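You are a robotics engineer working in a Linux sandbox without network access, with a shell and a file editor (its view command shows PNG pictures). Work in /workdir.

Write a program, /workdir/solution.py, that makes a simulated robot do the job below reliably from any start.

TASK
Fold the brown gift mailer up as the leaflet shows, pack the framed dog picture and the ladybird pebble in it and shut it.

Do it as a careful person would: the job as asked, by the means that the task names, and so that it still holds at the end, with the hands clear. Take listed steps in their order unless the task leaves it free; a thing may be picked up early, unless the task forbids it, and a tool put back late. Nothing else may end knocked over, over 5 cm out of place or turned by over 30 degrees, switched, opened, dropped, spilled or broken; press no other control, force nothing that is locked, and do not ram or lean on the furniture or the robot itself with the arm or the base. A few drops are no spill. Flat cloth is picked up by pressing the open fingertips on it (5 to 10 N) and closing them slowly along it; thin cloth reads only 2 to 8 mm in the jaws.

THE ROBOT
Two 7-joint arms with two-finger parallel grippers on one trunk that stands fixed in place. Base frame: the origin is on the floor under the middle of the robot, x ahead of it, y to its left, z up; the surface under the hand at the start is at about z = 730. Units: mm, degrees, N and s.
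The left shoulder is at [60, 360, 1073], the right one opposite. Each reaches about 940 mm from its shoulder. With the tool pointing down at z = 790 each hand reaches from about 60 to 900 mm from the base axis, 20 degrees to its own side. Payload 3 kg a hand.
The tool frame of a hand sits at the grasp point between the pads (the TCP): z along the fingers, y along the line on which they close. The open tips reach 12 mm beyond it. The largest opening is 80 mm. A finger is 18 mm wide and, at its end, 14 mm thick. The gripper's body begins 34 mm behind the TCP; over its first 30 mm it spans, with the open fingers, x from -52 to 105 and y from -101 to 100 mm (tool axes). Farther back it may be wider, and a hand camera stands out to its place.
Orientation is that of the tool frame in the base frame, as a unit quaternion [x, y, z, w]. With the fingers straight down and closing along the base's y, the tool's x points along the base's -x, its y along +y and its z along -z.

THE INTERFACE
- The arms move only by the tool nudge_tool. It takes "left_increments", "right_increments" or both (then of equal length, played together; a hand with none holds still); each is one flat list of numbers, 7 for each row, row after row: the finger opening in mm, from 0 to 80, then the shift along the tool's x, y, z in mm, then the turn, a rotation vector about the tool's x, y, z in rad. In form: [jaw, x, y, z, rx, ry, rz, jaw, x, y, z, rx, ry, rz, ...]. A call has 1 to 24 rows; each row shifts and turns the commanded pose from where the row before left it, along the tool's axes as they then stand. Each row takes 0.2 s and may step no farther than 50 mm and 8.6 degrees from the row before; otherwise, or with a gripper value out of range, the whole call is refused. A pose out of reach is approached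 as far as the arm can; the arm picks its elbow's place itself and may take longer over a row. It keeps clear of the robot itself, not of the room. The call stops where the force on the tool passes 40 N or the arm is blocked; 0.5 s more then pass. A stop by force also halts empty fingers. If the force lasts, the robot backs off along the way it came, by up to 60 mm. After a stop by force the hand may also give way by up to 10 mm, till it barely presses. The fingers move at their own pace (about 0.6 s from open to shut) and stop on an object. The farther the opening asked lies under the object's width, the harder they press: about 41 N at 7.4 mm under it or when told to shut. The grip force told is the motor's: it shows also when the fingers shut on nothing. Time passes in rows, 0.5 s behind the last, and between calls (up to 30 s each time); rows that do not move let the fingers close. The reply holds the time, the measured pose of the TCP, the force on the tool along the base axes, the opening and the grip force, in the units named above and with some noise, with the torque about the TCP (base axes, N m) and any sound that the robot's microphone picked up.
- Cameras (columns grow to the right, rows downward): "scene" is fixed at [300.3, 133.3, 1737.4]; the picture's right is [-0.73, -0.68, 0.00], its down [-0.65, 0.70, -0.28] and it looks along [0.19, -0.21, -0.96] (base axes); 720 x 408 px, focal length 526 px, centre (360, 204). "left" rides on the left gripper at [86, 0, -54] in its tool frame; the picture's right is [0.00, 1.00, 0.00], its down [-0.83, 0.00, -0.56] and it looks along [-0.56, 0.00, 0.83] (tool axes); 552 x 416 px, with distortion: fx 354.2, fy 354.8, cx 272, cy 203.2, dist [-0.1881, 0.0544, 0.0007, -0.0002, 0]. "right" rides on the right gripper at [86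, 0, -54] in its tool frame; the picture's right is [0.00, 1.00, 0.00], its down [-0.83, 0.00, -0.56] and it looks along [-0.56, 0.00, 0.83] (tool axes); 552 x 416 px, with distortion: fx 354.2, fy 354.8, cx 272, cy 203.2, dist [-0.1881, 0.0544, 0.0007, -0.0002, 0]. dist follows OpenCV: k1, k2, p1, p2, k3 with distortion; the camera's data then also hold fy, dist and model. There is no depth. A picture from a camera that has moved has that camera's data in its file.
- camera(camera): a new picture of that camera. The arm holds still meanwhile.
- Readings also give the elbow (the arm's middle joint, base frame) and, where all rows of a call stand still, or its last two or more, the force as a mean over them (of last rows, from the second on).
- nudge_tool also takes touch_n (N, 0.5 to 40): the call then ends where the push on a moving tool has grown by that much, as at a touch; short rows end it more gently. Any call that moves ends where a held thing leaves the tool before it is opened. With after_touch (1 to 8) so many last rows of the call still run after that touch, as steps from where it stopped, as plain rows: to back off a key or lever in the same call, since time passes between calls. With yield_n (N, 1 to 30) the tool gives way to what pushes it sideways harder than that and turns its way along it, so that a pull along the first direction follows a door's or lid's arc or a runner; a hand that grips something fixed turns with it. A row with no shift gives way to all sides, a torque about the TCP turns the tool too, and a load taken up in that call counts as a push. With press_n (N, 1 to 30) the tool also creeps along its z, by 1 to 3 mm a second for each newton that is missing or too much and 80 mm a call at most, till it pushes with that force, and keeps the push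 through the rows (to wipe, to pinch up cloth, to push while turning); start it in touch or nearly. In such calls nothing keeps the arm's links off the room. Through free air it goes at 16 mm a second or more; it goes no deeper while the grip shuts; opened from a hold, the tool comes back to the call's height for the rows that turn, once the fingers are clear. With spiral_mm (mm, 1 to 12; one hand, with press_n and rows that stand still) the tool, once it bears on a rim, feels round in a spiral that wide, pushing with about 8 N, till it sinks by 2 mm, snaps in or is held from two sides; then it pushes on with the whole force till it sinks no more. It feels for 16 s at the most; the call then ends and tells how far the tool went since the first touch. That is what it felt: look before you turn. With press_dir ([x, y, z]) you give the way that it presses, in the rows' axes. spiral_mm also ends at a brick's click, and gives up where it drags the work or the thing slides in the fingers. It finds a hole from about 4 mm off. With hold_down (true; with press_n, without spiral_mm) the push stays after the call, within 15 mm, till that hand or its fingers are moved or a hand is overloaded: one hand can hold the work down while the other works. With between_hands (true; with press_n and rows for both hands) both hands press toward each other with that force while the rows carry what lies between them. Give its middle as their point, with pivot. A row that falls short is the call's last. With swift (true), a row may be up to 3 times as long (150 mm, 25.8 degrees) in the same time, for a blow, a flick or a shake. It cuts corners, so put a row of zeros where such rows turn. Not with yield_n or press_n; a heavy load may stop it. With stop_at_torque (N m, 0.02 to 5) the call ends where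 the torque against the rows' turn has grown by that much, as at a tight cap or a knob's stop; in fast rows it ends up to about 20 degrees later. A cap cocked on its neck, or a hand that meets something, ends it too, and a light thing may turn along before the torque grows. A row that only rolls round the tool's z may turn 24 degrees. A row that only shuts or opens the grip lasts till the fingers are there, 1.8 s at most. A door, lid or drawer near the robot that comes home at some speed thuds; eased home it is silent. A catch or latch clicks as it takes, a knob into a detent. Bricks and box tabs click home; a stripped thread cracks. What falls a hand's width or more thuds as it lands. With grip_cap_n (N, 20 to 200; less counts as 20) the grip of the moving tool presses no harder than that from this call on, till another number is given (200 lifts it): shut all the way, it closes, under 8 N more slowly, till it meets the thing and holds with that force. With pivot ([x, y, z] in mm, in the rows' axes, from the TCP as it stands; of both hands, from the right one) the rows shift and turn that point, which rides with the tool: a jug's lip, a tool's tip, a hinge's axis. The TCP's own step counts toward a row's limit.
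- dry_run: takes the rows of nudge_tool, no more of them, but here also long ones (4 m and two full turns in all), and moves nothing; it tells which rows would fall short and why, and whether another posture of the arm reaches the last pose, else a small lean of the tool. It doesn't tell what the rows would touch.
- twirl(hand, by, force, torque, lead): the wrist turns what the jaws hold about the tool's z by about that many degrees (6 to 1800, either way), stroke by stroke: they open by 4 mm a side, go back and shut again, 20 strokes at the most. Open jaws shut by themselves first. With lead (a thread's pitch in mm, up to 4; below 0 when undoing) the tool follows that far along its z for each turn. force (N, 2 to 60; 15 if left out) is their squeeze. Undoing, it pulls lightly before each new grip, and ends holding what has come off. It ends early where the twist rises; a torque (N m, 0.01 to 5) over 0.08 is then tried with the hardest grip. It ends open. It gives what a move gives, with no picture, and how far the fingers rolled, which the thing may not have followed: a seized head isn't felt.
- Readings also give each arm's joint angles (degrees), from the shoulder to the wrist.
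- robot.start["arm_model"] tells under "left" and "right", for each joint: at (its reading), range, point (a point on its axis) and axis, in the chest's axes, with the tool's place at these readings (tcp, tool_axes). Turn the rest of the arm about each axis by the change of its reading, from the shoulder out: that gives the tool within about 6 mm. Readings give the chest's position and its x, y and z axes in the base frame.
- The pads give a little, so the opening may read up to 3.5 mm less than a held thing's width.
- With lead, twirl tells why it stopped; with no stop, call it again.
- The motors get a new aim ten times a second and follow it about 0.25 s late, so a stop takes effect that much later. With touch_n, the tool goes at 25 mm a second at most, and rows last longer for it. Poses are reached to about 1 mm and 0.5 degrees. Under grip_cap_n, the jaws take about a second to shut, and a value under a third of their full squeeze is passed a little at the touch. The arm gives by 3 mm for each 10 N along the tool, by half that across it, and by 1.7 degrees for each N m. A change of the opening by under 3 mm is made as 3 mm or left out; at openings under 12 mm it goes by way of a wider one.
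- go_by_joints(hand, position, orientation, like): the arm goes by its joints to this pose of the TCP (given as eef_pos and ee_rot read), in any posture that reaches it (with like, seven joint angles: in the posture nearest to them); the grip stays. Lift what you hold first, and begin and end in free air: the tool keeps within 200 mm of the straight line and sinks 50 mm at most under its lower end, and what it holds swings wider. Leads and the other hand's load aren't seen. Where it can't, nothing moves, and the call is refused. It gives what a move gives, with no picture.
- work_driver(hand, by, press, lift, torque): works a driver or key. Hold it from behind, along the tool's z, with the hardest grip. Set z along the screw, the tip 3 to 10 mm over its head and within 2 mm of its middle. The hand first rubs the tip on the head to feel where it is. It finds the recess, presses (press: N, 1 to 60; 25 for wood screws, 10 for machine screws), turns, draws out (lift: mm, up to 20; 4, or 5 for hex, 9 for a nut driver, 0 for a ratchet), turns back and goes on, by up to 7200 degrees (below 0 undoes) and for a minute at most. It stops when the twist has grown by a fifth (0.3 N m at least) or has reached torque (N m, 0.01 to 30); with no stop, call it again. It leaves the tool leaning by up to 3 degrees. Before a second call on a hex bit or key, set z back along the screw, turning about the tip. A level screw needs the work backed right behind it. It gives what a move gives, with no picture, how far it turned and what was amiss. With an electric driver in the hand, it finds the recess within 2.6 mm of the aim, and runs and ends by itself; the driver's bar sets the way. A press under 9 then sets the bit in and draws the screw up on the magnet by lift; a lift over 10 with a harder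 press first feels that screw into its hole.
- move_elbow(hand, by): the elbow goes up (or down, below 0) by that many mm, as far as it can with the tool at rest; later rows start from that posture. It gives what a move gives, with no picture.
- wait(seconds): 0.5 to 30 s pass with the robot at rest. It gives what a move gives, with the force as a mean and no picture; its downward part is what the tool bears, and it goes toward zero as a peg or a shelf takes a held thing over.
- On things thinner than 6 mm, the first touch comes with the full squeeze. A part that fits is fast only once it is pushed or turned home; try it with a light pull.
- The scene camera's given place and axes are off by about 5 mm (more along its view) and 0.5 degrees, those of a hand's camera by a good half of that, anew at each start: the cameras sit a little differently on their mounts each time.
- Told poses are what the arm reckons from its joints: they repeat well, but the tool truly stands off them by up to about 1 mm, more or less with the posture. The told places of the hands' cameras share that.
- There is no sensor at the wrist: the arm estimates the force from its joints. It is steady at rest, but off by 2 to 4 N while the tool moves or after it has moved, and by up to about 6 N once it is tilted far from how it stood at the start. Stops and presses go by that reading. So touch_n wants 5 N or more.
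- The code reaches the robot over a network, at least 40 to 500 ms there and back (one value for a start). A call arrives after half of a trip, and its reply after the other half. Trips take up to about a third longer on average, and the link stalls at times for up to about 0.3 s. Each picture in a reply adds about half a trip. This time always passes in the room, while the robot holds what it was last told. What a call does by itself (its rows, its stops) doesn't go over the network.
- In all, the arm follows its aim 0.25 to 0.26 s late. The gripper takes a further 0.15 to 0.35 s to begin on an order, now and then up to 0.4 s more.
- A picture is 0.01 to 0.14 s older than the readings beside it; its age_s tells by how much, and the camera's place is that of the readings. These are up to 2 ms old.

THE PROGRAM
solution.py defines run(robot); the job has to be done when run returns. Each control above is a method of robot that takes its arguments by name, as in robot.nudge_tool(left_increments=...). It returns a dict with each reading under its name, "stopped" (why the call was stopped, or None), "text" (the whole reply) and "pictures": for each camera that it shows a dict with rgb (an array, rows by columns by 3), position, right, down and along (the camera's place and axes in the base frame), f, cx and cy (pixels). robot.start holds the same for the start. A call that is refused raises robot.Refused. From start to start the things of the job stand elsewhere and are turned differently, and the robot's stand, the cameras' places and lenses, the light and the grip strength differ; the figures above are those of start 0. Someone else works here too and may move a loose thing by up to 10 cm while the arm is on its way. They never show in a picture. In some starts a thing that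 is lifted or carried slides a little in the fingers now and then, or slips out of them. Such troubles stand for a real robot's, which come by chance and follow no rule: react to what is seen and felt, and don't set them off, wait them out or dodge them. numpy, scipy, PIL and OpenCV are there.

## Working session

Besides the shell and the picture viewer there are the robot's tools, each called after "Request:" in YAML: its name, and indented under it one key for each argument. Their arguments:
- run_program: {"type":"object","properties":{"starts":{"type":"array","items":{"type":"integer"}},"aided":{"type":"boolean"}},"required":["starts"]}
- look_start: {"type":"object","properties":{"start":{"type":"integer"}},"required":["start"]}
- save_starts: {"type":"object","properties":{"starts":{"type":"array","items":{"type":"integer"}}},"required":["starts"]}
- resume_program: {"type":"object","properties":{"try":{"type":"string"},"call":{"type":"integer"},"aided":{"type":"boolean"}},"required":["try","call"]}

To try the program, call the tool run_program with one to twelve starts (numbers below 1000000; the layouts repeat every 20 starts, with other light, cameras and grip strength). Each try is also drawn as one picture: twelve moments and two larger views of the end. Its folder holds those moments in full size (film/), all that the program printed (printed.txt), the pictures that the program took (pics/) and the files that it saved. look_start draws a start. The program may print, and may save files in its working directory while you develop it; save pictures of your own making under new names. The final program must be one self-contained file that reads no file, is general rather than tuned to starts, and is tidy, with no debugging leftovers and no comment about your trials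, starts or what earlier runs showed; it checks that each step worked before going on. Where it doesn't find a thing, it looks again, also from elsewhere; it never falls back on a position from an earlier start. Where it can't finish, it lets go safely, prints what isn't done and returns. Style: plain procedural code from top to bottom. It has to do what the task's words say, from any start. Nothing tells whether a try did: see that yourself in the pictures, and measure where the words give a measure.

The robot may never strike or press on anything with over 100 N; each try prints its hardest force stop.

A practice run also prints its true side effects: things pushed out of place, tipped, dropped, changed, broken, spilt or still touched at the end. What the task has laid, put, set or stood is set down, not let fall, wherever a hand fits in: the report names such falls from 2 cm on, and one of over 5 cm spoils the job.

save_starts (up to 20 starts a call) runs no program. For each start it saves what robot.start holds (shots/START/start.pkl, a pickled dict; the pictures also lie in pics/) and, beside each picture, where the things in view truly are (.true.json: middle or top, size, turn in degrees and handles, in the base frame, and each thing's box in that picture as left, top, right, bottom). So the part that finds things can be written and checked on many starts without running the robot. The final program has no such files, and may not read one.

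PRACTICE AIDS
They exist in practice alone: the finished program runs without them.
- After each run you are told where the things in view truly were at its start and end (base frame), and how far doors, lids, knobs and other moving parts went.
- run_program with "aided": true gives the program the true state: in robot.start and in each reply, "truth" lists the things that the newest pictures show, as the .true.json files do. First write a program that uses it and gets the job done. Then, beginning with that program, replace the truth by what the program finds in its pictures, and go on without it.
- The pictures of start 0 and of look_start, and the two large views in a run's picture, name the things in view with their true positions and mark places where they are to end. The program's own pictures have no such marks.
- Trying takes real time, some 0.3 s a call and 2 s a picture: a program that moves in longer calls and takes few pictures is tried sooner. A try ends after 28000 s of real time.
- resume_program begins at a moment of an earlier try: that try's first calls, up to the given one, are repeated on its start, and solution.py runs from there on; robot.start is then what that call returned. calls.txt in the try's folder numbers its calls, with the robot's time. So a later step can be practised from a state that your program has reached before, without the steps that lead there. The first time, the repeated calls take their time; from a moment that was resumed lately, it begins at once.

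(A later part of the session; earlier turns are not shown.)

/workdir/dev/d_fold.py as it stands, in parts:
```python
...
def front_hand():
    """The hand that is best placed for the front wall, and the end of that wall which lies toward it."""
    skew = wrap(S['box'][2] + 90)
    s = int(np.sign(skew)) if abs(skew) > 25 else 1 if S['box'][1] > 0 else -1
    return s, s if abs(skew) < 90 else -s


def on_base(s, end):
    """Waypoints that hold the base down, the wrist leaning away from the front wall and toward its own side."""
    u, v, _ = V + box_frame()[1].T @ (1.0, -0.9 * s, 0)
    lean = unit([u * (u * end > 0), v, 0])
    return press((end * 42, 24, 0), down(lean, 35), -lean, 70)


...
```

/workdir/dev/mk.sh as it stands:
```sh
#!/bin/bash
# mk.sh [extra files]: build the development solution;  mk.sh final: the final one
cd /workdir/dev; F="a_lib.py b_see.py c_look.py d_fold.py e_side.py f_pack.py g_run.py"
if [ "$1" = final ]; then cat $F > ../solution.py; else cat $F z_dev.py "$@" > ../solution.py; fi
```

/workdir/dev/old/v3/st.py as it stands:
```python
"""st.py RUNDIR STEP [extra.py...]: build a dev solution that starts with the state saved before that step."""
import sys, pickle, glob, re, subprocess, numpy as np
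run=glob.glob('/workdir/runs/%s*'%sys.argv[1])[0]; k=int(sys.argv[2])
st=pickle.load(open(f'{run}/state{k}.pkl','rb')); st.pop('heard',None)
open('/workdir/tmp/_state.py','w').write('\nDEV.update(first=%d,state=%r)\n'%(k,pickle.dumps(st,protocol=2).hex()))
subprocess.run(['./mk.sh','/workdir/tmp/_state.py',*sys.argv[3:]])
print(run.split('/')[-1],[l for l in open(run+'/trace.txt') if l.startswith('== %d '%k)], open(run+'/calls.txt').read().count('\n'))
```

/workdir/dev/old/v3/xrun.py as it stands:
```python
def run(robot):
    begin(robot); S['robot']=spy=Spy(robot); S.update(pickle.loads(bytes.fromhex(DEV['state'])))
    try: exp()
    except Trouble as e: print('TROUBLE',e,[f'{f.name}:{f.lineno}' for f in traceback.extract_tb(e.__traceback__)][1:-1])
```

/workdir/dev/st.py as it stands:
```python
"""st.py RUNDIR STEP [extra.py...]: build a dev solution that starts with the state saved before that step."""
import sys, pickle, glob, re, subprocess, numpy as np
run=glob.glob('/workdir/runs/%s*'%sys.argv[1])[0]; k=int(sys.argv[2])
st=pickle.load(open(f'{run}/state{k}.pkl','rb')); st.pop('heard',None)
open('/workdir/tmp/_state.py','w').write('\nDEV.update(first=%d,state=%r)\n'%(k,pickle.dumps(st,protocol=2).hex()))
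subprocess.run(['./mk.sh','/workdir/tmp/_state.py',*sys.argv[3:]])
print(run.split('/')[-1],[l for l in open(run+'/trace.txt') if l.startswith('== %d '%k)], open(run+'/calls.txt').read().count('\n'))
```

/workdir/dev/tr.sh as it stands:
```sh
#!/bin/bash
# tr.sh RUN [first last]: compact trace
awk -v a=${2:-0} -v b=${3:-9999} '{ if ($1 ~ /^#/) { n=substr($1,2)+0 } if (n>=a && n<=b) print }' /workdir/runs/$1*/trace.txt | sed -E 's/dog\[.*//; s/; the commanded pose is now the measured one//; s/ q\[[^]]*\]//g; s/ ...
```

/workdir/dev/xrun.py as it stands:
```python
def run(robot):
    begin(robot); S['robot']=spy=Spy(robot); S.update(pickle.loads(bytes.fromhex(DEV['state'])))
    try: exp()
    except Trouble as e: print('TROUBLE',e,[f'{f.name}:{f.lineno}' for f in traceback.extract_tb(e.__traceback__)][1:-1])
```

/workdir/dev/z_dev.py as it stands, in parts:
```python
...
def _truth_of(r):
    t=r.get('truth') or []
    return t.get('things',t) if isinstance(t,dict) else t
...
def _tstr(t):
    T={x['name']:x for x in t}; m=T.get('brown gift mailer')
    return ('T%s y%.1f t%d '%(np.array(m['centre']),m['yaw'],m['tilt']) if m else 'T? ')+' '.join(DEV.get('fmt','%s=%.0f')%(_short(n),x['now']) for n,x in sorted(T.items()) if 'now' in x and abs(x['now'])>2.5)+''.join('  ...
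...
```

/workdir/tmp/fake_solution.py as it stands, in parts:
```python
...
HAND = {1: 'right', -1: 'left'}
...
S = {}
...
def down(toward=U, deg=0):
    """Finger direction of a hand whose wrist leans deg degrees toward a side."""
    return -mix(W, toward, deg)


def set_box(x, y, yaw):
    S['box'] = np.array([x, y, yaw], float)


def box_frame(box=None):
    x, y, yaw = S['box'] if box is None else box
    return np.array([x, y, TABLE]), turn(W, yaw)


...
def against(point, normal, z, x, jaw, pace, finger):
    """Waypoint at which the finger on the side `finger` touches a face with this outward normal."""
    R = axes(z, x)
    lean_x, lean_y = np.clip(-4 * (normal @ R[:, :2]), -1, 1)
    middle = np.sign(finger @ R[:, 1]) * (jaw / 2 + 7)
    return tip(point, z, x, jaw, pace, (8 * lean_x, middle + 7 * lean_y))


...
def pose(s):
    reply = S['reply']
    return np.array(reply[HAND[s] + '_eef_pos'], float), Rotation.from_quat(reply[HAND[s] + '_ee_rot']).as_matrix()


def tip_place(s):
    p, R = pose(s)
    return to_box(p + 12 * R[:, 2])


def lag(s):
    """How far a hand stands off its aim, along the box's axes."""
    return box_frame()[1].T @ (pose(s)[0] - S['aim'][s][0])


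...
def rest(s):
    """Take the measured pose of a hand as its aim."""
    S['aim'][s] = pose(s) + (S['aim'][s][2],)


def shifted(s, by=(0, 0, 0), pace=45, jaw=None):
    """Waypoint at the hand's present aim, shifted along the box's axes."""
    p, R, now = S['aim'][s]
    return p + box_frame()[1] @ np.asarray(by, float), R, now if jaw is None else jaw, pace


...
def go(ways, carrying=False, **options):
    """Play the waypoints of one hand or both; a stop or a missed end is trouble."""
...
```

```bash
cd /workdir/dev; cat b_see.py; cat /workdir/runs/059_start114/printed.txt
```

```text
# ---------------------------------------------------------------- the mailer's shape
# Box frame: origin under the middle of the base, u to the right, v toward the lid, w up.

def both_sides(half):
    return half + [(-u, v) for u, v in half[::-1]]


def blank():
    """Each panel's parent, a point of its crease, the crease's axis and its outline in the flat blank."""
    panels = {
        'base': (None, (0, 0), U, both_sides([(83, -51.5), (83, 51.5)])),
        'front': ('base', (0, -51.5), -U, both_sides([(81, -110.5), (81, -51.5)])),
        'back': ('base', (0, 51.5), U, both_sides([(81, 51.5), (81, 110.5)])),
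        'lid': ('back', (0, 110.5), U, both_sides([(72, 110.5), (72, 210)])),
        'tuck': ('lid', (0, 210), U, both_sides([(67, 210), (67, 243), (62, 256), (49, 261)])),
    }
    for s, side in HAND.items():
        for name, parent, crease, outline in (
                ('front ear', 'front', 80, [(80, -54), (128, -54), (128, -92), (103, -107), (80, -108)]),
                ('back ear', 'back', 80, [(80, 54), (128, 54), (128, 92), (103, 107), (80, 108)]),
                ('outer', 'base', 83, [(83, -52.5), (142, -52.5), (142, 52.5), (83, 52.5)]),
                ('top', side + ' outer', 142, [(142, -50), (148.6, -50), (148.6, 50), (142, 50)]),
                ('inner', side + ' top', 148.6, [(148.6, -49), (206.5, -46), (206.5, 46), (148.6, 49)]),
                ('wing', 'lid', 72, [(72, 112), (100, 125), (115, 140), (122, 155), (122, 186), (72, 203)])):
            panels[side + ' ' + name] = (parent, (s * crease, 0), -s * V, [(s * u, v) for u, v in outline])
    return panels


PANELS = blank()


def panel_frames(box, folds):
    """For each panel the shift and turn that take it from the flat blank to its place in the room."""
    frames = {None: box_frame(box)}
    for name, (parent, crease, axis, _) in PANELS.items():
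        origin, frame = frames[parent]
        R, crease = turn(axis, folds[name]), np.array([*crease, 1.5])
        frames[name] = origin + frame @ (crease - R @ crease), frame @ R
    return frames


def faces(name):
    return [np.array([(u, v, w) for u, v in PANELS[name][3]]) for w in (0.0, 3.0)]


def slabs(box, folds):
    """The corners of each panel in the room."""
    frames = panel_frames(box, folds)
    return [frames[name][0] + np.vstack(faces(name)) @ frames[name][1].T for name in PANELS]


# ---------------------------------------------------------------- pictures

def view_of(name, picture):
    """A picture without distortion, as tints relative to the table's."""
    K = np.array([[picture['f'], 0, picture['cx']], [0, picture['fy'], picture['cy']], [0, 0, 1]])
    lens = np.array([[picture['f'], 0, 330], [0, picture['f'], 240], [0, 0, 1]])
    grid = cv2.initUndistortRectifyMap(K, np.array(picture['dist'], float), None, lens, (660, 480), cv2.CV_32FC1)
    rgb = cv2.GaussianBlur(np.asarray(picture['rgb'], np.float32), (0, 0), 0.7)
    r, g, b = cv2.split(np.log(cv2.remap(rgb, *grid, cv2.INTER_LINEAR, borderValue=(np.nan,) * 3) + 4))
    light = (r + g + b) / 3
    table = light > np.nanpercentile(light, 60)
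    table &= r - b < np.percentile((r - b)[table], 60)
    red, yellow, light = (channel - np.median(channel[table]) for channel in (r - g, g - b, light))
    card = np.clip((red + yellow - 0.24) / 0.1, -1, 1)
    card[(red > 0.6) | (yellow > 0.7) | (red < 0.02) | (light < -2)] = -1
    return dict(name=name, lens=lens, red=red, yellow=yellow, light=light, card=np.nan_to_num(card),
                position=np.array(picture['position'], float),
                axes=np.column_stack([picture[key] for key in ('right', 'down', 'along')]))


def photo(s):
    return view_of(HAND[s], S['robot'].camera(camera=HAND[s])['pictures'][HAND[s]])


def camera(view, mount=None):
    """Place and axes of a view's camera, corrected for how it sits on its mount."""
    mount = S['mount'][view['name']] if mount is None else mount
    return view['position'] + view['axes'] @ mount[:3], view['axes'] @ cv2.Rodrigues(np.radians(mount[3:]))[0]


def project(view, points, mount=None):
    position, frame = camera(view, mount)
    rays = (points - position) @ frame @ view['lens'].T
    return rays[..., :2] / np.maximum(rays[..., 2:], 20)


def at_height(position, rays, w):
    """Where rays from a position meet the level plane that lies w over the table."""
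    return position + rays * (TABLE + w - position[2]) / np.minimum(rays[..., 2:], -1e-3)


def unproject(view, pixels, w):
    position, frame = camera(view)
    return at_height(position, np.c_[pixels, np.ones(len(pixels))] @ np.linalg.inv(view['lens']).T @ frame.T, w)


def sample(image, pixels, outside=np.nan):
    pixels = pixels.astype(np.float32)
    return cv2.remap(image, pixels[..., 0], pixels[..., 1], cv2.INTER_LINEAR, borderValue=outside)


def hull(points):
    return cv2.convexHull(np.asarray(points, np.float32))[:, 0]


def fill(outlines, shape):
    mask = np.zeros(shape, np.uint8)
    for outline in outlines:
        cv2.fillConvexPoly(mask, np.round(hull(outline) * 16).astype(np.int32), 1, shift=4)
    return mask


def table_grid(cell):
    y, x = np.mgrid[-600:600:cell, 100:950:cell].astype(float)
    return np.dstack([x, y, np.full_like(x, TABLE)])


# ---------------------------------------------------------------- finding the mailer

def search_mailer(views):
    """Set the mailer's rough place from its best match anywhere on the table."""
    cell, half = 4, 90
    grid = table_grid(cell)
    maps = [sample(view['card'], project(view, grid), 0) for view in views]
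    best = -np.inf
    x, y, _ = S['box']
    for yaw in range(-180, 180, 4):
        corners = slabs((x, y, yaw), S['folds'])
        match = 0
        for view, seen in zip(views, maps):
            eye = camera(view)[0]
            shadows = [(at_height(eye, points - eye, 0)[:, :2] - (x, y)) / cell + half for points in corners]
            match = match + cv2.filter2D(seen, -1, fill(shadows, (2 * half + 1,) * 2), borderType=cv2.BORDER_CONSTANT)
        if match.max() > best:
            best = match.max()
            set_box(*grid.reshape(-1, 3)[match.argmax(), :2], yaw)


def scan_fold(views, name, angles):
    """The angle of a crease that best explains the card that is seen; where the views don't tell, its present one."""
    def match(angle):
        corners = slabs(S['box'], {**S['folds'], name: angle})
        seen = sum((fill([project(view, points) for points in corners], view['card'].shape) * view['card']).sum() for view in views)
        return seen - 1.5 * abs(angle - S['folds'][name])

    return float(max([S['folds'][name], *angles], key=match))


def silhouette(view):
    """Points along the mailer's outline in a view: their panels, places in the blank, pixels and outward normals."""
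    frames = panel_frames(S['box'], S['folds'])
    outlines = [hull(project(view, points)) for points in slabs(S['box'], S['folds'])]
    found = []
    for index, name in enumerate(PANELS):
        origin, frame = frames[name]
        for face in faces(name):
            for a, b in zip(face, np.roll(face, -1, axis=0)):
                steps = int(np.linalg.norm(b - a) / 6)
                places = np.linspace(a, b, steps + 1)[1:-1] if steps else np.empty((0, 3))
                first, last = project(view, origin + np.array([a, b]) @ frame.T)
                normal = unit([last[1] - first[1], first[0] - last[0]])
                normal *= np.sign(normal @ (first - outlines[index].mean(axis=0)))
                found += [(index, *place, *pixel, *normal) for place, pixel in zip(places, project(view, origin + places @ frame.T))]
    found = np.array(found)
    for outline in outlines:
        sides = np.roll(outline, -1, axis=0) - outline
        for step in (0.1, 5):
            offset = (found[:, 4:6] + step * found[:, 6:])[:, None] - outline
            found = found[(sides[:, 0] * offset[..., 1] < sides[:, 1] * offset[..., 0]).any(axis=1)]
    return found[:, 0].astype(int), found[:, 1:4], found[:, 4:6], found[:, 6:]


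def find_edges(view, reach):
    """The card's edges near the outline, as (view, panels, places, pixels, normals), and the share of it that they lie on."""
    panels, places, pixels, normals = silhouette(view)
    offsets = np.arange(-reach - 3, reach + 3.1, 0.5)
    lines = pixels[:, None] + offsets[:, None] * normals[:, None]
    along = normals[:, None, ::-1] * (1, -1)
    warmth = np.mean([sample(view['red'] + view['yellow'], lines + k * along) for k in (-1.5, 0, 1.5)], axis=0)
    windows = np.lib.stride_tricks.sliding_window_view(warmth, 13, axis=1)
    inside, outside = windows[..., :4].mean(axis=2), windows[..., -4:].mean(axis=2)
    drop = np.nan_to_num(windows[..., 3:6].mean(axis=2) - windows[..., 7:10].mean(axis=2))
    drop *= (inside > 0.24) & (inside < 0.95) & (inside - outside > 0.17) & (outside > -0.25)
    weights = drop ** 2 * (np.abs(np.arange(drop.shape[1]) - drop.argmax(axis=1)[:, None]) <= 3)
    shift = weights @ offsets[6:-6] / (weights.sum(axis=1) + 1e-9)
    good = drop.max(axis=1) > 0.1
    share = np.sum(good & (np.abs(shift) < 1.5)) / max(np.isfinite(warmth).all(axis=1).sum(), 40)
    return (view, panels[good], places[good], (pixels + shift[:, None] * normals)[good], normals[good]), share


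def fit_mailer(views, calibrate=False):
    """Refine the mailer's place and creases, and on request the cameras' mounts; returns the share of its outline that is seen."""
    folds = S['folds']
    free = [name for name, (parent, *_) in PANELS.items()
            if parent and max(folds[name], folds[parent]) > 8 and name not in S['locked'] and 'ear' not in name]
    start = np.r_[S['box'], 0, [folds[name] for name in free], np.zeros(12 * calibrate)]
    spread = np.r_[50, 50, 20, 0.5, [3] * len(free), [2.5, 2.5, 3, 0.25, 0.25, 0.25] * 2 * calibrate]

    def adopt(values):
        set_box(*values[:3])
        folds.update(zip(free, values[4:]))
        if calibrate:
            S['mount'] = dict(zip(HAND.values(), values[-12:].reshape(2, 6)))

    def misfit(values, edges):
        adopt(values)
        frames = panel_frames(S['box'], folds)
        origins, turns = (np.array([frames[name][k] for name in PANELS]) for k in (0, 1))
        gaps = [((project(view, origins[panels] + np.einsum('nij,nj->ni', turns[panels], places)) - pixels) * normals).sum(axis=1)
                for view, panels, places, pixels, normals in edges]
        gaps = np.concatenate(gaps) - values[3]
        return np.r_[np.sign(gaps) * np.sqrt(np.log1p((gaps / softness) ** 2)), (values - start) / spread]

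    values = start
    for reach, softness in ((12, 3), (8, 2), (4, 1), (3, 0.7)):
        adopt(values)
        values = least_squares(misfit, values, x_scale=spread, max_nfev=15, args=([find_edges(view, reach)[0] for view in views],)).x
    adopt(values)
    return np.mean([find_edges(view, 3)[1] for view in views])


def table_edge(views):
    """The x of the table's near edge: where the dark of the floor gives way to its light top."""
    grid = table_grid(4)[100:200, :110]
    light = np.concatenate([sample(view['light'], project(view, grid)) for view in views])
    rise = np.nan_to_num(light[:, 3:] - light[:, :-3]).clip(-1, 1).mean(axis=0)
    return grid[0, rise.argmax(), 0] + 6


# ---------------------------------------------------------------- finding the things

def patches(view, name):
    """The outlines of the patches that have the colour of the picture's frame or of the pebble's back."""
    mask = view['red'] < -0.25 if name == 'picture' else view['red'] > 0.7
    mask = cv2.morphologyEx(mask.astype(np.uint8), cv2.MORPH_CLOSE, np.ones((5, 5)))
    outlines = cv2.findContours(mask, cv2.RETR_EXTERNAL, cv2.CHAIN_APPROX_SIMPLE)[0]
    return [hull(outline[:, 0]) for outline in outlines if cv2.contourArea(outline) > 100]


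CORNERS = np.array([(x, y, w) for x in (-39, 39) for y in (-28, 28) for w in (0, 16)], float)
BALL = np.array([mix(U, mix(V, W, around), along) for along in np.linspace(61, 180, 15) for around in range(0, 360, 10)])


def coloured_part(view, name, place, floor):
    """The outline in a view of a thing's coloured part; the pebble's black head lies toward its x."""
    origin, frame = box_frame(place)
    points = CORNERS
    if name == 'pebble':
        radii = np.array([25, 19, 10])
        eye = frame.T @ (camera(view)[0] - origin) - (floor + 10) * W
        points = BALL[BALL @ unit(eye / radii) > 0.15] * radii + 10 * W
    return hull(project(view, origin + floor * W + points @ frame.T))


def fit_thing(view, name, patch, floor, starts, window=None):
    """The least mismatch between a patch and a thing that lies at this height over the table, and its place (x, y, yaw)."""
    def mismatch(place):
        shape, seen = coloured_part(view, name, place, floor), patch
        if window is not None:
            shape, seen = (cv2.intersectConvexConvex(outline, window)[1] for outline in (shape, seen))
        if shape is None or seen is None:
            return 1
        common = cv2.intersectConvexConvex(shape, seen)[0]
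        return 1 - common / (cv2.contourArea(shape) + cv2.contourArea(seen) - common)

    fits = [minimize(mismatch, start, method='Nelder-Mead', options=dict(initial_simplex=start + np.eye(4, 3) * (3, 3, 8), xatol=0.3, fatol=2e-3))
            for start in sorted(starts, key=mismatch)[:3]]
    best = min(fits, key=lambda fit: fit.fun)
    return best.fun, best.x


def find_thing(views, name, floor=0):
    """The place (x, y, yaw) of a thing that lies at this height over the table, or None."""
    def middle(view, outline):
        return np.array(cv2.minAreaRect(unproject(view, outline, floor + 9)[:, :2].astype(np.float32))[0])

    best, least = None, 0.25
    for view in views:
        for patch in patches(view, name):
            seen = middle(view, patch)
            if not (150 < seen[0] < 1000 and abs(seen[1]) < 650):
                continue
            yaws = range(0, 180 if name == 'picture' else 360, 15)
            shapes = [coloured_part(view, name, (*seen, yaw), floor) for yaw in yaws]
            if 0.5 < cv2.contourArea(patch) / cv2.contourArea(shapes[0]) < 2:
                starts = [np.r_[2 * seen - middle(view, shape), yaw] for shape, yaw in zip(shapes, yaws)]
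                mismatch, place = fit_thing(view, name, patch, floor, starts)
                if mismatch < least:
                    best, least = place, mismatch
    return best
held tip [-139.6  100.1] lag [-0.2  0.2] F [-1  0  0] hold [41.3 17.8  8.2] [ 4  0 16] [595.   4. 731.] y-120.0 t0  
edge tip [-153.5    2.5] lag [-2.1  0.7] F [-2 -6  1] hold [41.1 18.   8.2] [ 4 -1 16] [595.   4. 731.] y-120.0 t0  
0 tip [-153.     2.4] lag [-2.   1.9] F [-2 -8  4] hold [41.1 18.2  8.2] [ 4  0 16] [595.   4. 731.] y-120.0 t0  
1 tip [-152.     2.3] lag [-2.4  1.5] F [-3 -9  4] hold [41.  18.8  8.1] [ 4  1 15] [596.   4. 731.] y-120.0 t0  
2 tip [-151.9    2.4] lag [-2.5  0.6] F [-4 -9  2] hold [41.  18.8  8.1] [ 4  1 16] [596.   4. 731.] y-120.0 t0  
3 tip [-151.9    3.2] lag [-2.6 -0.7] F [-2 -6 -2] hold [40.8 19.   8.1] [ 4  1 16] [596.   4. 731.] y-120.0 t0  
4 tip [-151.6    7.5] lag [-2.8 -0.5] F [-4 -6 -1] hold [40.9 19.   8.1] [ 4  1 15] [596.   3. 731.] y-120.0 t0 front=5 
5 tip [-150.5   11.6] lag [-2.9 -1.5] F [-4 -6 -2] hold [40.8 19.2  8.1] [ 4  1 16] [597.   3. 731.] y-121.0 t0 front=9 
6 tip [-148.9   15.6] lag [-3. -2.] F [-4 -6 -3] hold [40.9 19.4  8.1] [ 4  2 15] [597.   3. 732.] y-121.0 t0 front=14 
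7 tip [-146.6   19.5] lag [-2.8 -1.4] F [-5 -6 -4] hold [41.  19.8  8.1] [ 4  2 14] [597.   3. 732.] y-121.0 t0 front=20 
8 tip [-143.6   23.3] lag [-2.6 -0.8] F [-4 -6 -3] hold [40.9 19.9  8.1] [ 5  2 18] [598.   3. 731.] y-121.0 t0 front=26 
9 tip [-140.7   24.9] lag [-3.2 -0.5] F [-5 -6 -2] hold [40.9 19.9  8. ] [ 4  2 17] [598.   3. 731.] y-121.0 t0 front=29 
10 tip [-133.8   26.7] lag [-0.   1.1] F [-1  0 -2] hold [40.8 20.   8. ] [ 4  2 17] [598.   3. 731.] y-121.0 t0 front=8 
11 tip [-129.9   27.7] lag [ 0.1 -0.1] F [ 0  1 -2] hold [40.8 19.9  8. ] [ 3  2 17] [598.   3. 731.] y-121.0 t0 front=8 
12 tip [-125.3   30.3] lag [0.3 0.5] F [-2  0 -2] hold [40.8 19.9  8. ] [ 4  2 17] [598.   3. 731.] y-121.0 t0 front=8 
```

```bash
cd /workdir/dev; W=260 ./tr.sh 058_start106 28 80
```

```text
#28 t44 set_aside:680>put_down:646>retire:534  |l tip[-220. 45.7 319.3] F[1 0 1] o80.1 g0  || T[524. -48. 731.] y-79.0 t0  
== 3 fold the front wall from call 28
#29 t44 fold_front:734>locate:561>retire:534  |r tip[219.9 -46. 319.5] F[-1 0 -1] o80.1 g0 |l tip[-220. 45.6 319.5] F[ 1 -1 1] o80.1 g0  || T[524. -48. 731.] y-79.0 t0  
#30 cam right fold_front:734>locate:565 T[524. -48. 731.] y-79.0 t0  
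#31 cam left fold_front:734>locate:565 T[524. -48. 731.] y-79.0 t0  
   fit 0.95 [523.8 -47.9 -78.3]  
#32 t47 fold_front:741  |l tip[ -51. -140.1 99.6] F[1 1 1] o60.1 g0  || T[524. -48. 731.] y-79.0 t0  
#33 t51 fold_front:742  |r tip[37.8 18.2 94.7] F[1 0 0] o70.0 g0  || T[524. -48. 731.] y-79.0 t0  
#34 cam left fold_front:743 T[524. -48. 731.] y-79.0 t0  
   fit 0.31 [522.7 -44.9 -78.1]  
   fit 0.04 [411.2  38.8 139.6]  
#35 t55 go_by fold_front:744>locate:561>retire:533>ready:206  |r tip[220.4 -45.7 320.3] F[1 0 0] o70.0 g0  || T[524. -48. 731.] y-79.0 t0  
#36 t58 go_by fold_front:744>locate:561>retire:533>ready:206  |l tip[-220.5 45.6 320.1] F[3 1 0] o60.1 g0  || T[524. -48. 731.] y-79.0 t0  
#37 t59 fold_front:744>locate:561>retire:534  |r tip[220.1 -45.6 319.7] F[ 0 1 -1] o80.1 g0 |l tip[-219.9 46.2 320.1] F[3 0 0] o80.1 g0  || T[524. -48. 731.] y-79.0 t0  
#38 cam right fold_front:744>locate:565 T[524. -48. 731.] y-79.0 t0  
#39 cam left fold_front:744>locate:565 T[524. -48. 731.] y-79.0 t0  
   fit 0.96 [523.6 -47.6 -78.3]  
#40 t65 fold_front:749  |r tip[39.5 17.6 8. ] F[ 3 -2 15] o70.0 g0  || T[524. -48. 731.] y-79.0 t0  
#41 t66 fold_front:749  |r tip[39.5 17.6 8. ] F[ 4 -4 21] o70.0 g0  || T[524. -48. 731.] y-79.0 t0  
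#42 t68 fold_front:752>lift_front:713  |l tip[ -49. -125.7 16.2] F[1 1 0] o60.1 g0  || T[524. -48. 731.] y-79.0 t0  
#43 t70 fold_front:752>lift_front:715  |l tip[ -50.1 -124.4 3.8] F[ 0 -1 7] o59.8 g0  || T[524. -47. 731.] y-79.0 t0  
#44 t74 fold_front:752>lift_front:718  |l tip[ -50.8 -153.2 1.9] F[ 1 -4 1] o59.4 g0  || T[524. -47. 731.] y-79.0 t0  
#45 t76 fold_front:756  |l tip[ -50.5 -149.7 16.2] F[ 3 -1 0] o60.1 g0 STOP row 9 (right hand): the force on the tool passed its limit at 40 N (the readings are from after the stop); the commanded pose is  || T[528. -47. 731.] y-80.0 t0  
TROUBLE 3 fold the front wall call 45 row 9 (right hand): the force on the tool passed its limit at 40 N (the readings are from after the stop); the commande ['fold_front:756']
#46 cam scene  T[528. -46. 731.] y-80.0 t0  
#47 t79 let_go:1278  |r tip[57. 48.4 57.3] F[1 0 0] o80.1 g0  || T[529. -44. 732.] y-80.0 t0  
#48 t80 let_go:1278  |r tip[ 57.3 48.5 127.6] F[ 0 -1 -1] o80.1 g0  || T[529. -44. 732.] y-80.0 t0  
#49 t82 let_go:1278  |l tip[ -51.6 -147.6 75.4] F[1 0 0] o70.0 g0  || T[529. -44. 732.] y-80.0 t0  
#50 t84 let_go:1278  |l tip[ -51.7 -147.1 146.1] F[1 0 0] o70.0 g0  || T[529. -44. 732.] y-80.0 t0  
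#51 t87 go_by fold_front:734>locate:561>retire:533>ready:206  |r tip[220. -45.6 320.1] F[ 0 1 -1] o80.1 g0  || T[529. -44. 732.] y-80.0 t0  
#52 t89 go_by fold_front:734>locate:561>retire:533>ready:206  |l tip[-220.4 45.6 319.9] F[ 2 0 -1] o70.0 g0  || T[529. -44. 732.] y-80.0 t0  
#53 t90 fold_front:734>locate:561>retire:534  |r tip[220.4 -46.1 320.3] F[-1 1 -1] o80.1 g0 |l tip[-220.3 45.7 320. ] F[1 1 0] o80.1 g0  || T[529. -44. 732.] y-80.0 t0  
#54 cam right fold_front:734>locate:565 T[529. -44. 732.] y-80.0 t0  
#55 cam left fold_front:734>locate:565 T[529. -44. 732.] y-80.0 t0  
   fit 0.95 [528.6 -44.4 -79.7]  
#56 t93 fold_front:741  |l tip[ -49.9 -138.6 99.5] F[1 0 0] o60.1 g0  || T[529. -44. 732.] y-80.0 t0  
#57 t96 fold_front:742  |r tip[37.3 17.2 94.9] F[-1 0 1] o70.0 g0  || T[529. -44. 732.] y-80.0 t0  
#58 cam left fold_front:743 T[529. -44. 732.] y-80.0 t0  pebble[572, 395, 740]/-1/0
   fit 0.54 [527.7 -41.  -79.7]  
#59 t100 fold_front:749  |r tip[37. 17.5 8.2] F[ 0 -1 19] o70.2 g0  || T[529. -44. 731.] y-80.0 t0  pebble[572, 395, 740]/-1/0
#60 t101 fold_front:752>lift_front:713  |l tip[ -49.7 -123.6 15.6] F[1 0 1] o60.1 g0  || T[529. -44. 731.] y-80.0 t0  pebble[572, 395, 740]/-1/0
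#61 t103 fold_front:752>lift_front:715  |l tip[ -49.5 -124.9 3.8] F[-1 -1 7] o59.8 g0  || T[529. -44. 731.] y-80.0 t0  pebble[572, 395, 740]/-1/0
#62 t107 fold_front:752>lift_front:718  |l tip[ -49.3 -153. 1.8] F[ 1 -4 1] o59.4 g0  || T[529. -44. 731.] y-80.0 t0  pebble[572, 395, 740]/-1/0
#63 t112 fold_front:756  |l tip[-49.8 -62.7 28.1] F[1 0 1] o60.1 g0  || T[532. -43. 731.] y-82.0 t0  pebble[572, 395, 740]/-1/0
#64 t124 wait fold_front:757>pause:215   || T[532. -43. 731.] y-82.0 t0  pebble[572, 395, 740]/-1/0
#65 t127 fold_front:758  |l tip[ -99.9 -107.8 157.9] F[1 0 0] o60.1 g0  || T[532. -43. 731.] y-82.0 t0  pebble[572, 395, 740]/-1/0
#66 t129 go_by fold_front:759>retire:533>ready:206  |l tip[-221.5 40.1 319.7] F[2 0 0] o60.1 g0  || T[532. -43. 731.] y-82.0 t0  pebble[572, 395, 740]/-1/0
#67 t130 fold_front:759>retire:534  |l tip[-220.5 40.4 320.3] F[1 0 0] o80.1 g0  || T[532. -43. 731.] y-82.0 t0  pebble[572, 395, 740]/-1/0
#68 t132 fold_front:760  |r tip[37.7 16.9 94.2] F[ 1 0 -1] o70.0 g0  || T[531. -44. 732.] y-82.0 t0  pebble[572, 395, 740]/-1/0
#69 t135 go_by fold_front:761>check_fold:573>locate:561>retire:533>ready:206  |r tip[221.5 -41. 320.4] F[ 1 2 -2] o70.0 g0  || T[531. -44. 732.] y-82.0 t0  pebble[572, 395, 740]/-1/0
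#70 t136 fold_front:761>check_fold:573>locate:561>retire:534  |r tip[221.2 -39.5 319.3] F[ 1 1 -1] o80.1 g0 |l tip[-220.6 40.8 320.3] F[ 1 1 -1] o80.1 g0  || T[531. -44. 732.] y-82.0 t0  pebble[572, 395, 740]/-1/0
#71 cam right fold_front:761>check_fold:573>locate:565 T[531. -44. 732.] y-82.0 t0  pebble[572, 395, 740]/-1/0
#72 cam left fold_front:761>check_fold:573>locate:565 T[531. -44. 732.] y-82.0 t0  
   fit 0.80 [531.2 -43.5 -81.2] front=51 
   fit 0.96 [531.2 -43.5 -81.2]  
TROUBLE 3 fold the front wall call 72 the front panel stands at only 0 degrees ['fold_front:761', 'check_fold:574']
#73 cam scene  T[531. -44. 732.] y-82.0 t0  
#74 t138 fold_front:734>locate:561>retire:534  |r tip[221.6 -34.1 319.5] F[ 1 1 -2] o80.1 g0 |l tip[-221.6 34.4 320.6] F[1 0 0] o80.1 g0  || T[531. -44. 732.] y-82.0 t0  
#75 cam right fold_front:734>locate:565 T[531. -44. 732.] y-82.0 t0  
#76 cam left fold_front:734>locate:565 T[531. -44. 732.] y-82.0 t0  
   fit 0.96 [531.2 -43.7 -81.2]  
#77 t141 fold_front:741  |l tip[ -50. -138.2 100.6] F[2 0 0] o60.1 g0  || T[531. -44. 732.] y-82.0 t0  
#78 t145 fold_front:742  |r tip[38.8 17.6 93.3] F[0 0 0] o70.0 g0  || T[531. -44. 732.] y-82.0 t0  
#79 cam left fold_front:743 T[531. -44. 732.] y-82.0 t0  pebble[572, 395, 740]/-1/0
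   fit 0.41 [530.8 -43.2 -81. ]  
   fit 0.09 [454.4  -8.7 119.2]  
#80 t149 go_by fold_front:744>locate:561>retire:533>ready:206  |r tip[222.5 -34.3 319.7] F[-1 2 0] o70.0 g0  || T[531. -44. 732.] y-82.0 t0  pebble[572, 395, 740]/-1/0
```

```bash
cd /workdir/dev; cat > /workdir/tmp/e1.py <<'EOF'

def show(tag,s):
    r=S['reply']; M=box_frame()[1]; T={x['name']:x for x in _truth_of(r)}
    f=lambda h:np.round(M.T@r[HAND[h]+'_ft_force']).astype(int)
    print(tag,'t%.1f'%r['time'],'tip',tip_place(s)[1:],'lag',lag(s)[1:],'F',f(s),'hold',tip_place(-s),f(-s),_tstr(_truth_of(r)).split('dog')[0][1:])
def toward(s,d): return (pose(s)[1].T@box_frame()[1]@d).tolist()
def exp():
    set_box(595.7,5.4,-119.8); s,end=front_hand()
    hold=on_base(-s,-end)
    go({-s:hold[:3]})
    go({-s:[shifted(-s)]*8},press_n=26,press_dir=toward(-s,-W),hold_down=True); show('held',s); print(S['reply']['text'][-400:])
    def finger(reach, w, pace, lean=-2):
        return against((end * 50, -51.5 - reach, w), -V, down(-V, lean), end * U, 60, pace, V)
    go({s: [finger(29, 60, 45), finger(29, 14, 20)]})
    rest(s)
    go({s: [finger(29, 6, 4), finger(29, 0, 1.5)]})
    floor = lag(s)[2] - 3; show('floor',s)
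    go({s: [finger(29, floor + 8, 5), finger(67, floor + 8, 14), finger(67, floor + 3, 3), finger(65, floor + 0.7, 1.5), finger(59, floor + 0.2, 1.5)]}); show('near',s)
    arc=[finger(59*np.cos(np.radians(a)),floor-0.3+59*np.sin(np.radians(a)),23,np.interp(a,[15,42],[-2,12])) for a in (0,0,0,0,1,3,7,12,18,24,30,36,42,48)]
    for part in (arc[:4],arc[4:9],arc[9:11],arc[11:]):
        go({s:part},press_n=11,press_dir=toward(s,V)); show('arc',s)
    print(S['reply']['text'][-400:])
EOF
python3 st.py 058_start114 3 /workdir/tmp/e1.py xrun.py
```

```text
058_start114 ['== 3 fold the front wall from call 28\n'] 367
```

Request:
resume_program:
  try: "058_start114"
  call: 34
  aided: true

```text
start 114: the program ran to its end; ended at 72 s after 9 calls; force stops 0; side effects: gift box is still touched; gift box front is still touched; gift box right side is still touched; picture: runs/060_start114/film.png
truly, at the start (base frame, mm): brown gift mailer middle [595.0, 4.0, 731.0], turned -120.0 degrees; framed dog picture middle [660.0, -269.0, 738.0], turned 35.0 degrees; brown gift mailer inside top [598.0, 2.0, 733.0], turned -120.0 degrees; ladybird pebble middle [685.0, 271.0, 740.0], turned -73.0 degrees; brown gift mailer left front ear middle [577.0, 132.0, 731.0], turned to -0.0 degrees (shut 90.0, open 0.0); brown gift mailer left wall top middle [667.0, 130.0, 731.0], turned to -0.0 degrees (shut 90.0, open 0.0); brown gift mailer left inner wall middle [683.0, 158.0, 731.0], turned to -0.0 degrees (shut 90.0, open 0.0); brown gift mailer front wall middle [525.0, 44.0, 731.0], turned to 0.0 degrees (shut 90.0, open 0.0); brown gift mailer left outer wall middle [651.0, 102.0, 731.0], turned to -0.0 degrees (shut 90.0, open 0.0); brown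 gift mailer right inner wall middle [506.0, -150.0, 731.0], turned to -0.0 degrees (shut 90.0, open 0.0); brown gift mailer right wall top middle [522.0, -123.0, 731.0], turned to -0.0 degrees (shut 90.0, open 0.0); brown gift mailer right back ear middle [613.0, -125.0, 731.0], turned to 0.0 degrees (shut 90.0, open 0.0); brown gift mailer right outer wall middle [539.0, -94.0, 731.0], turned to -0.0 degrees (shut 90.0, open 0.0); brown gift mailer right lid wing middle [688.0, -157.0, 731.0], turned to 0.0 degrees (shut 90.0, open 0.0); brown gift mailer right front ear middle [475.0, -45.0, 731.0], turned to -0.0 degrees (shut 90.0, open 0.0); brown gift mailer left back ear middle [715.0, 53.0, 731.0], turned to 0.0 degrees (shut 90.0, open 0.0)
truly, at the end (base frame, mm): brown gift mailer middle [599.0, 3.0, 731.0], turned -121.0 degrees; framed dog picture middle [573.0, -396.0, 738.0], turned 0.0 degrees; brown gift mailer inside top [602.0, 1.0, 733.0], turned -121.0 degrees; brown gift mailer back wall middle [669.0, -39.0, 731.0], turned to 0.0 degrees (shut 90.0, open 0.0); brown gift mailer right outer wall middle [541.0, -94.0, 731.0], turned to 0.0 degrees (shut 90.0, open 0.0); brown gift mailer right back ear middle [615.0, -126.0, 732.0], turned to 0.1 degrees (shut 90.0, open 0.0); brown gift mailer front wall middle [536.0, 40.0, 751.0], turned to 42.7 degrees (shut 90.0, open 0.0); brown gift mailer left front ear middle [590.0, 128.0, 751.0], turned to -0.0 degrees (shut 90.0, open 0.0); brown gift mailer right wall top middle [524.0, -122.0, 732.0], turned to -0.0 degrees (shut 90.0, open 0.0); brown gift mailer right front ear middle [485.0, -48.0, 751.0], turned to 0.0 degrees (shut 90.0, open 0.0); brown gift mailer right inner wall middle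 [508.0, -150.0, 732.0], turned to -0.0 degrees (shut 90.0, open 0.0); brown gift mailer lid middle [737.0, -79.0, 732.0], turned to -0.0 degrees (shut 90.0, open 0.0); brown gift mailer right lid wing middle [689.0, -160.0, 732.0], turned to -0.0 degrees (shut 90.0, open 0.0); brown gift mailer left outer wall middle [657.0, 100.0, 732.0], turned to 0.0 degrees (shut 90.0, open 0.0); brown gift mailer left lid wing middle [785.0, 1.0, 732.0], turned to -0.0 degrees (shut 90.0, open 0.0); brown gift mailer left inner wall middle [690.0, 156.0, 732.0], turned to -0.0 degrees (shut 90.0, open 0.0)
truly, parts that move: brown gift mailer left front ear turns from 90 (shut) to 0 (open) degrees: -0 at the start, -0 to -0 on the way, -0 at the end; brown gift mailer left wall top turns from 90 (shut) to 0 (open) degrees: -0 at the start, -0 to -0 on the way, -0 at the end; brown gift mailer left inner wall turns from 90 (shut) to 0 (open) degrees: -0 at the start, -0 to -0 on the way, -0 at the end; brown gift mailer front wall turns from 90 (shut) to 0 (open) degrees: 0 at the start, 0 to 42.7 on the way, 42.7 at the end; brown gift mailer left outer wall turns from 90 (shut) to 0 (open) degrees: -0 at the start, -0 to -0 on the way, 0 at the end; brown gift mailer right inner wall turns from 90 (shut) to 0 (open) degrees: -0 at the start, -0 to -0 on the way, -0 at the end; brown gift mailer right wall top turns from 90 (shut) to 0 (open) degrees: -0 at the start, -0 to -0 on the way, -0 at the end; brown gift mailer right back ear turns from 90 (shut) to 0 (open) degrees: 0 at the start, 0 to 0.1 on the way, 0.1 at the end
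held t58.8 tip [-139.9  100.1] lag [-0.4  0.3] F [-1  1 -1] hold [41.3 17.7  8. ] [ 9 -5 26] [595.   4. 731.] y-120.0 t0  
, -4.62, 23.38]
right_still pressing with: 26
right_moment: [0.11, 0.1, -0.24]
right_opening: 70.1
right_grasp_force: 0.6
right_joint angles: [29.4, 51.8, -7.6, 89.4, 40.1, 65.2, 34.5]
right_elbow: [326.0, -223.0, 1204.1]
right joints allow a turn about the tool's z of: [90.0, -290.0]
chest position: [-0.7, -0.1, 1073.0]
chest axes: [[1.0, 0.0, 0.0007], [0.0, 1.0, 0.0001], [-0.0007, -0.0001, 1.0]]
floor t62.4 tip [-124.3    4.3] lag [0.  2.8] F [ 0 -3  4] hold [41.  17.8  8. ] [ 5 -4 25] [595.   4. 731.] y-120.0 t0  
near t66.1 tip [-154.8    1.8] lag [-0.3  0.3] F [ 0 -1  1] hold [40.9 17.9  8. ] [ 5 -4 25] [595.   4. 731.] y-120.0 t0  
arc t67.6 tip [-152.8    1.9] lag [1.7 0.9] F [ -1 -11   5] hold [40.9 18.   8. ] [ 5 -4 24] [596.   4. 731.] y-120.0 t0  
arc t69.4 tip [-148.2   15.4] lag [ 3.6 -2.6] F [-4 -6 -3] hold [40.1 19.8  7.8] [ 5 -2 26] [598.   4. 731.] y-121.0 t0 front=14 
arc t70.5 tip [-142.8   22.9] lag [ 3.7 -1.6] F [-6 -7 -1] hold [40.1 20.8  7.9] [ 4  0 25] [599.   3. 731.] y-121.0 t0 front=26 
arc t71.8 tip [-131.9   33.4] lag [ 2.2 -0.8] F [-2 -5 -1] hold [40.1 20.9  7.9] [ 5  0 25] [599.   3. 731.] y-121.0 t0 front=43 
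ce: [-2.6, -4.1, 25.3]
right_still pressing with: 26
right_moment: [-0.01, 0.1, -0.59]
right_opening: 70.3
right_grasp_force: 0.6
right_joint angles: [29.4, 51.9, -7.7, 89.3, 40.4, 64.8, 35.0]
right_elbow: [326.0, -223.0, 1204.1]
left joints allow a turn about the tool's z of: [170.0, -260.0]
chest position: [-0.6, 0.0, 1073.0]
chest axes: [[1.0, 0.0, 0.0006], [0.0, 1.0, 0.0], [-0.0006, 0.0, 1.0]]
```

```bash
cd /workdir/dev; cat > /workdir/tmp/jumps.py <<'EOF'
import re,sys,glob,numpy as np
for run in sorted(sum([glob.glob('/workdir/runs/%s*'%a) for a in sys.argv[1:]],[])):
    try: L=open(run+'/trace.txt').read().split('\n')
    except: continue
    last={}
    for l in L:
        if not l.startswith('#'): continue
        w=l.split(); where=next((x for x in w[1:5] if ':' in x),'')
        cur={}
        m=re.search(r'T\[([^\]]*)\] y(-?[\d.]+)',l)
        if m: cur['box']=[float(x) for x in m.group(1).split()][:2]+[float(m.group(2))]
        for k in ('dog','pebble'):
            m=re.search(k+r'\[([^\]]*)\]/(-?\d+)',l)
            if m: cur[k]=[float(x) for x in m.group(1).split(',')][:2]+[float(m.group(2))]
        for k,v in cur.items():
            if k in last and np.hypot(v[0]-last[k][0],v[1]-last[k][1])>12:
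                if not(k=='box' and 'place_mailer' in where) and not (k!='box' and ('put_down' in where or 'lower_into' in where)) and not 'raise_back' in where:
                    print(run.split('/')[-1],w[0],where[:60],k,last[k],'->',v)
            last[k]=v
EOF
python3 /workdir/tmp/jumps.py 058 054 047
```

```text
054_start11 #13 set_aside:624 dog [585.0, -260.0, 95.0] -> [473.0, -395.0, 0.0]
054_start11 #24 set_aside:624 pebble [549.0, 356.0, -93.0] -> [475.0, 430.0, 7.0]
054_start11 #241 pack:1022 dog [472.0, -393.0, 0.0] -> [439.0, -161.0, 0.0]
054_start11 #243 pack:1026 dog [439.0, -162.0, 0.0] -> [440.0, -21.0, 0.0]
054_start11 #257 pack:1022 pebble [475.0, 430.0, 6.0] -> [427.0, 158.0, 17.0]
054_start11 #259 pack:1026 box [438.0, -3.0, -89.0] -> [436.0, -34.0, -96.0]
054_start11 #259 pack:1026 dog [441.0, -21.0, 0.0] -> [436.0, -53.0, -7.0]
054_start11 #259 pack:1026 pebble [427.0, 158.0, 17.0] -> [429.0, 23.0, 14.0]
054_start12 #13 set_aside:624 dog [544.0, -303.0, -65.0] -> [382.0, -395.0, 180.0]
054_start12 #24 set_aside:624 pebble [523.0, 272.0, -81.0] -> [387.0, 396.0, 5.0]
054_start12 #319 pack:1022 dog [382.0, -397.0, -180.0] -> [447.0, -159.0, -178.0]
054_start12 #321 pack:1026 dog [447.0, -159.0, -178.0] -> [442.0, -19.0, -178.0]
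054_start12 #335 pack:1022 pebble [386.0, 396.0, 5.0] -> [428.0, 162.0, 25.0]
054_start12 #337 pack:1026 pebble [428.0, 162.0, 25.0] -> [432.0, 29.0, 25.0]
054_start13 #13 set_aside:624 dog [524.0, -290.0, -140.0] -> [469.0, -394.0, -180.0]
054_start13 #24 set_aside:624 pebble [536.0, 242.0, -96.0] -> [476.0, 395.0, -2.0]
054_start13 #267 pack:1022 dog [469.0, -395.0, -179.0] -> [434.0, -160.0, -179.0]
054_start13 #269 pack:1026 dog [434.0, -160.0, -179.0] -> [433.0, -20.0, -179.0]
054_start13 #283 pack:1022 pebble [477.0, 397.0, -2.0] -> [427.0, 160.0, 17.0]
054_start13 #285 pack:1026 pebble [428.0, 160.0, 17.0] -> [429.0, 28.0, 17.0]
054_start2 #13 set_aside:624 dog [510.0, -187.0, 154.0] -> [425.0, -395.0, 180.0]
054_start2 #24 set_aside:624 pebble [507.0, 359.0, -99.0] -> [479.0, 429.0, 10.0]
054_start2 #256 pack:1022 dog [425.0, -394.0, 179.0] -> [439.0, -160.0, 178.0]
054_start2 #258 pack:1026 dog [439.0, -160.0, 178.0] -> [444.0, -20.0, 178.0]
054_start2 #272 pack:1022 pebble [479.0, 431.0, 9.0] -> [436.0, 160.0, 10.0]
054_start2 #274 pack:1026 pebble [436.0, 160.0, 10.0] -> [433.0, 27.0, 11.0]
054_start4 #13 set_aside:624 dog [569.0, -216.0, -160.0] -> [526.0, -395.0, -180.0]
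054_start4 #24 set_aside:624 pebble [595.0, 335.0, -106.0] -> [527.0, 395.0, 14.0]
054_start4 #241 pack:1022 dog [525.0, -395.0, 180.0] -> [442.0, -163.0, 180.0]
054_start4 #243 pack:1026 dog [441.0, -163.0, 180.0] -> [443.0, -22.0, 180.0]
054_start4 #257 pack:1022 pebble [528.0, 396.0, 13.0] -> [432.0, 157.0, 12.0]
054_start4 #259 pack:1026 pebble [432.0, 157.0, 12.0] -> [431.0, 25.0, 12.0]
054_start8 #13 set_aside:624 dog [473.0, -279.0, -119.0] -> [420.0, -395.0, -179.0]
054_start8 #24 set_aside:624 pebble [493.0, 337.0, -86.0] -> [424.0, 395.0, 7.0]
054_start8 #257 pack:1022 dog [420.0, -396.0, -179.0] -> [445.0, -159.0, -179.0]
054_start8 #259 pack:1026 dog [445.0, -159.0, -179.0] -> [442.0, -19.0, -179.0]
054_start8 #273 pack:1022 pebble [424.0, 394.0, 7.0] -> [432.0, 162.0, 15.0]
054_start8 #275 pack:1026 pebble [432.0, 161.0, 15.0] -> [436.0, 29.0, 15.0]
058_start101 #98 let_go:1278 box [438.0, 3.0, -91.0] -> [419.0, 18.0, -89.0]
058_start105 #271 pack:1136>lower_into_box:1093 box [444.0, -2.0, -92.0] -> [449.0, 92.0, -94.0]
058_start105 #273 pack:1140 dog [418.0, -21.0, -2.0] -> [410.0, -241.0, -2.0]
058_start109 #249 pack:1134>fetch:1121>pick:630 dog [420.0, -395.0, 0.0] -> [434.0, -458.0, 39.0]
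058_start115 #327 let_go:1278 box [443.0, -1.0, -92.0] -> [438.0, -15.0, -97.0]
058_start115 #327 let_go:1278 dog [442.0, -26.0, -178.0] -> [435.0, -39.0, 177.0]
058_start115 #327 let_go:1278 pebble [434.0, 27.0, -5.0] -> [431.0, 14.0, -10.0]
058_start115 #339 shut_lid:1246 box [437.0, -15.0, -97.0] -> [451.0, -20.0, -99.0]
058_start115 #339 shut_lid:1246 dog [435.0, -40.0, 177.0] -> [447.0, -45.0, 175.0]
058_start115 #339 shut_lid:1246 pebble [431.0, 13.0, -9.0] -> [445.0, 9.0, -12.0]
058_start115 #341 shut_lid:1249 box [452.0, -20.0, -99.0] -> [436.0, -16.0, -98.0]
058_start115 #341 shut_lid:1249 dog [448.0, -45.0, 175.0] -> [433.0, -42.0, 177.0]
058_start115 #341 shut_lid:1249 pebble [446.0, 9.0, -12.0] -> [429.0, 13.0, -11.0]
```

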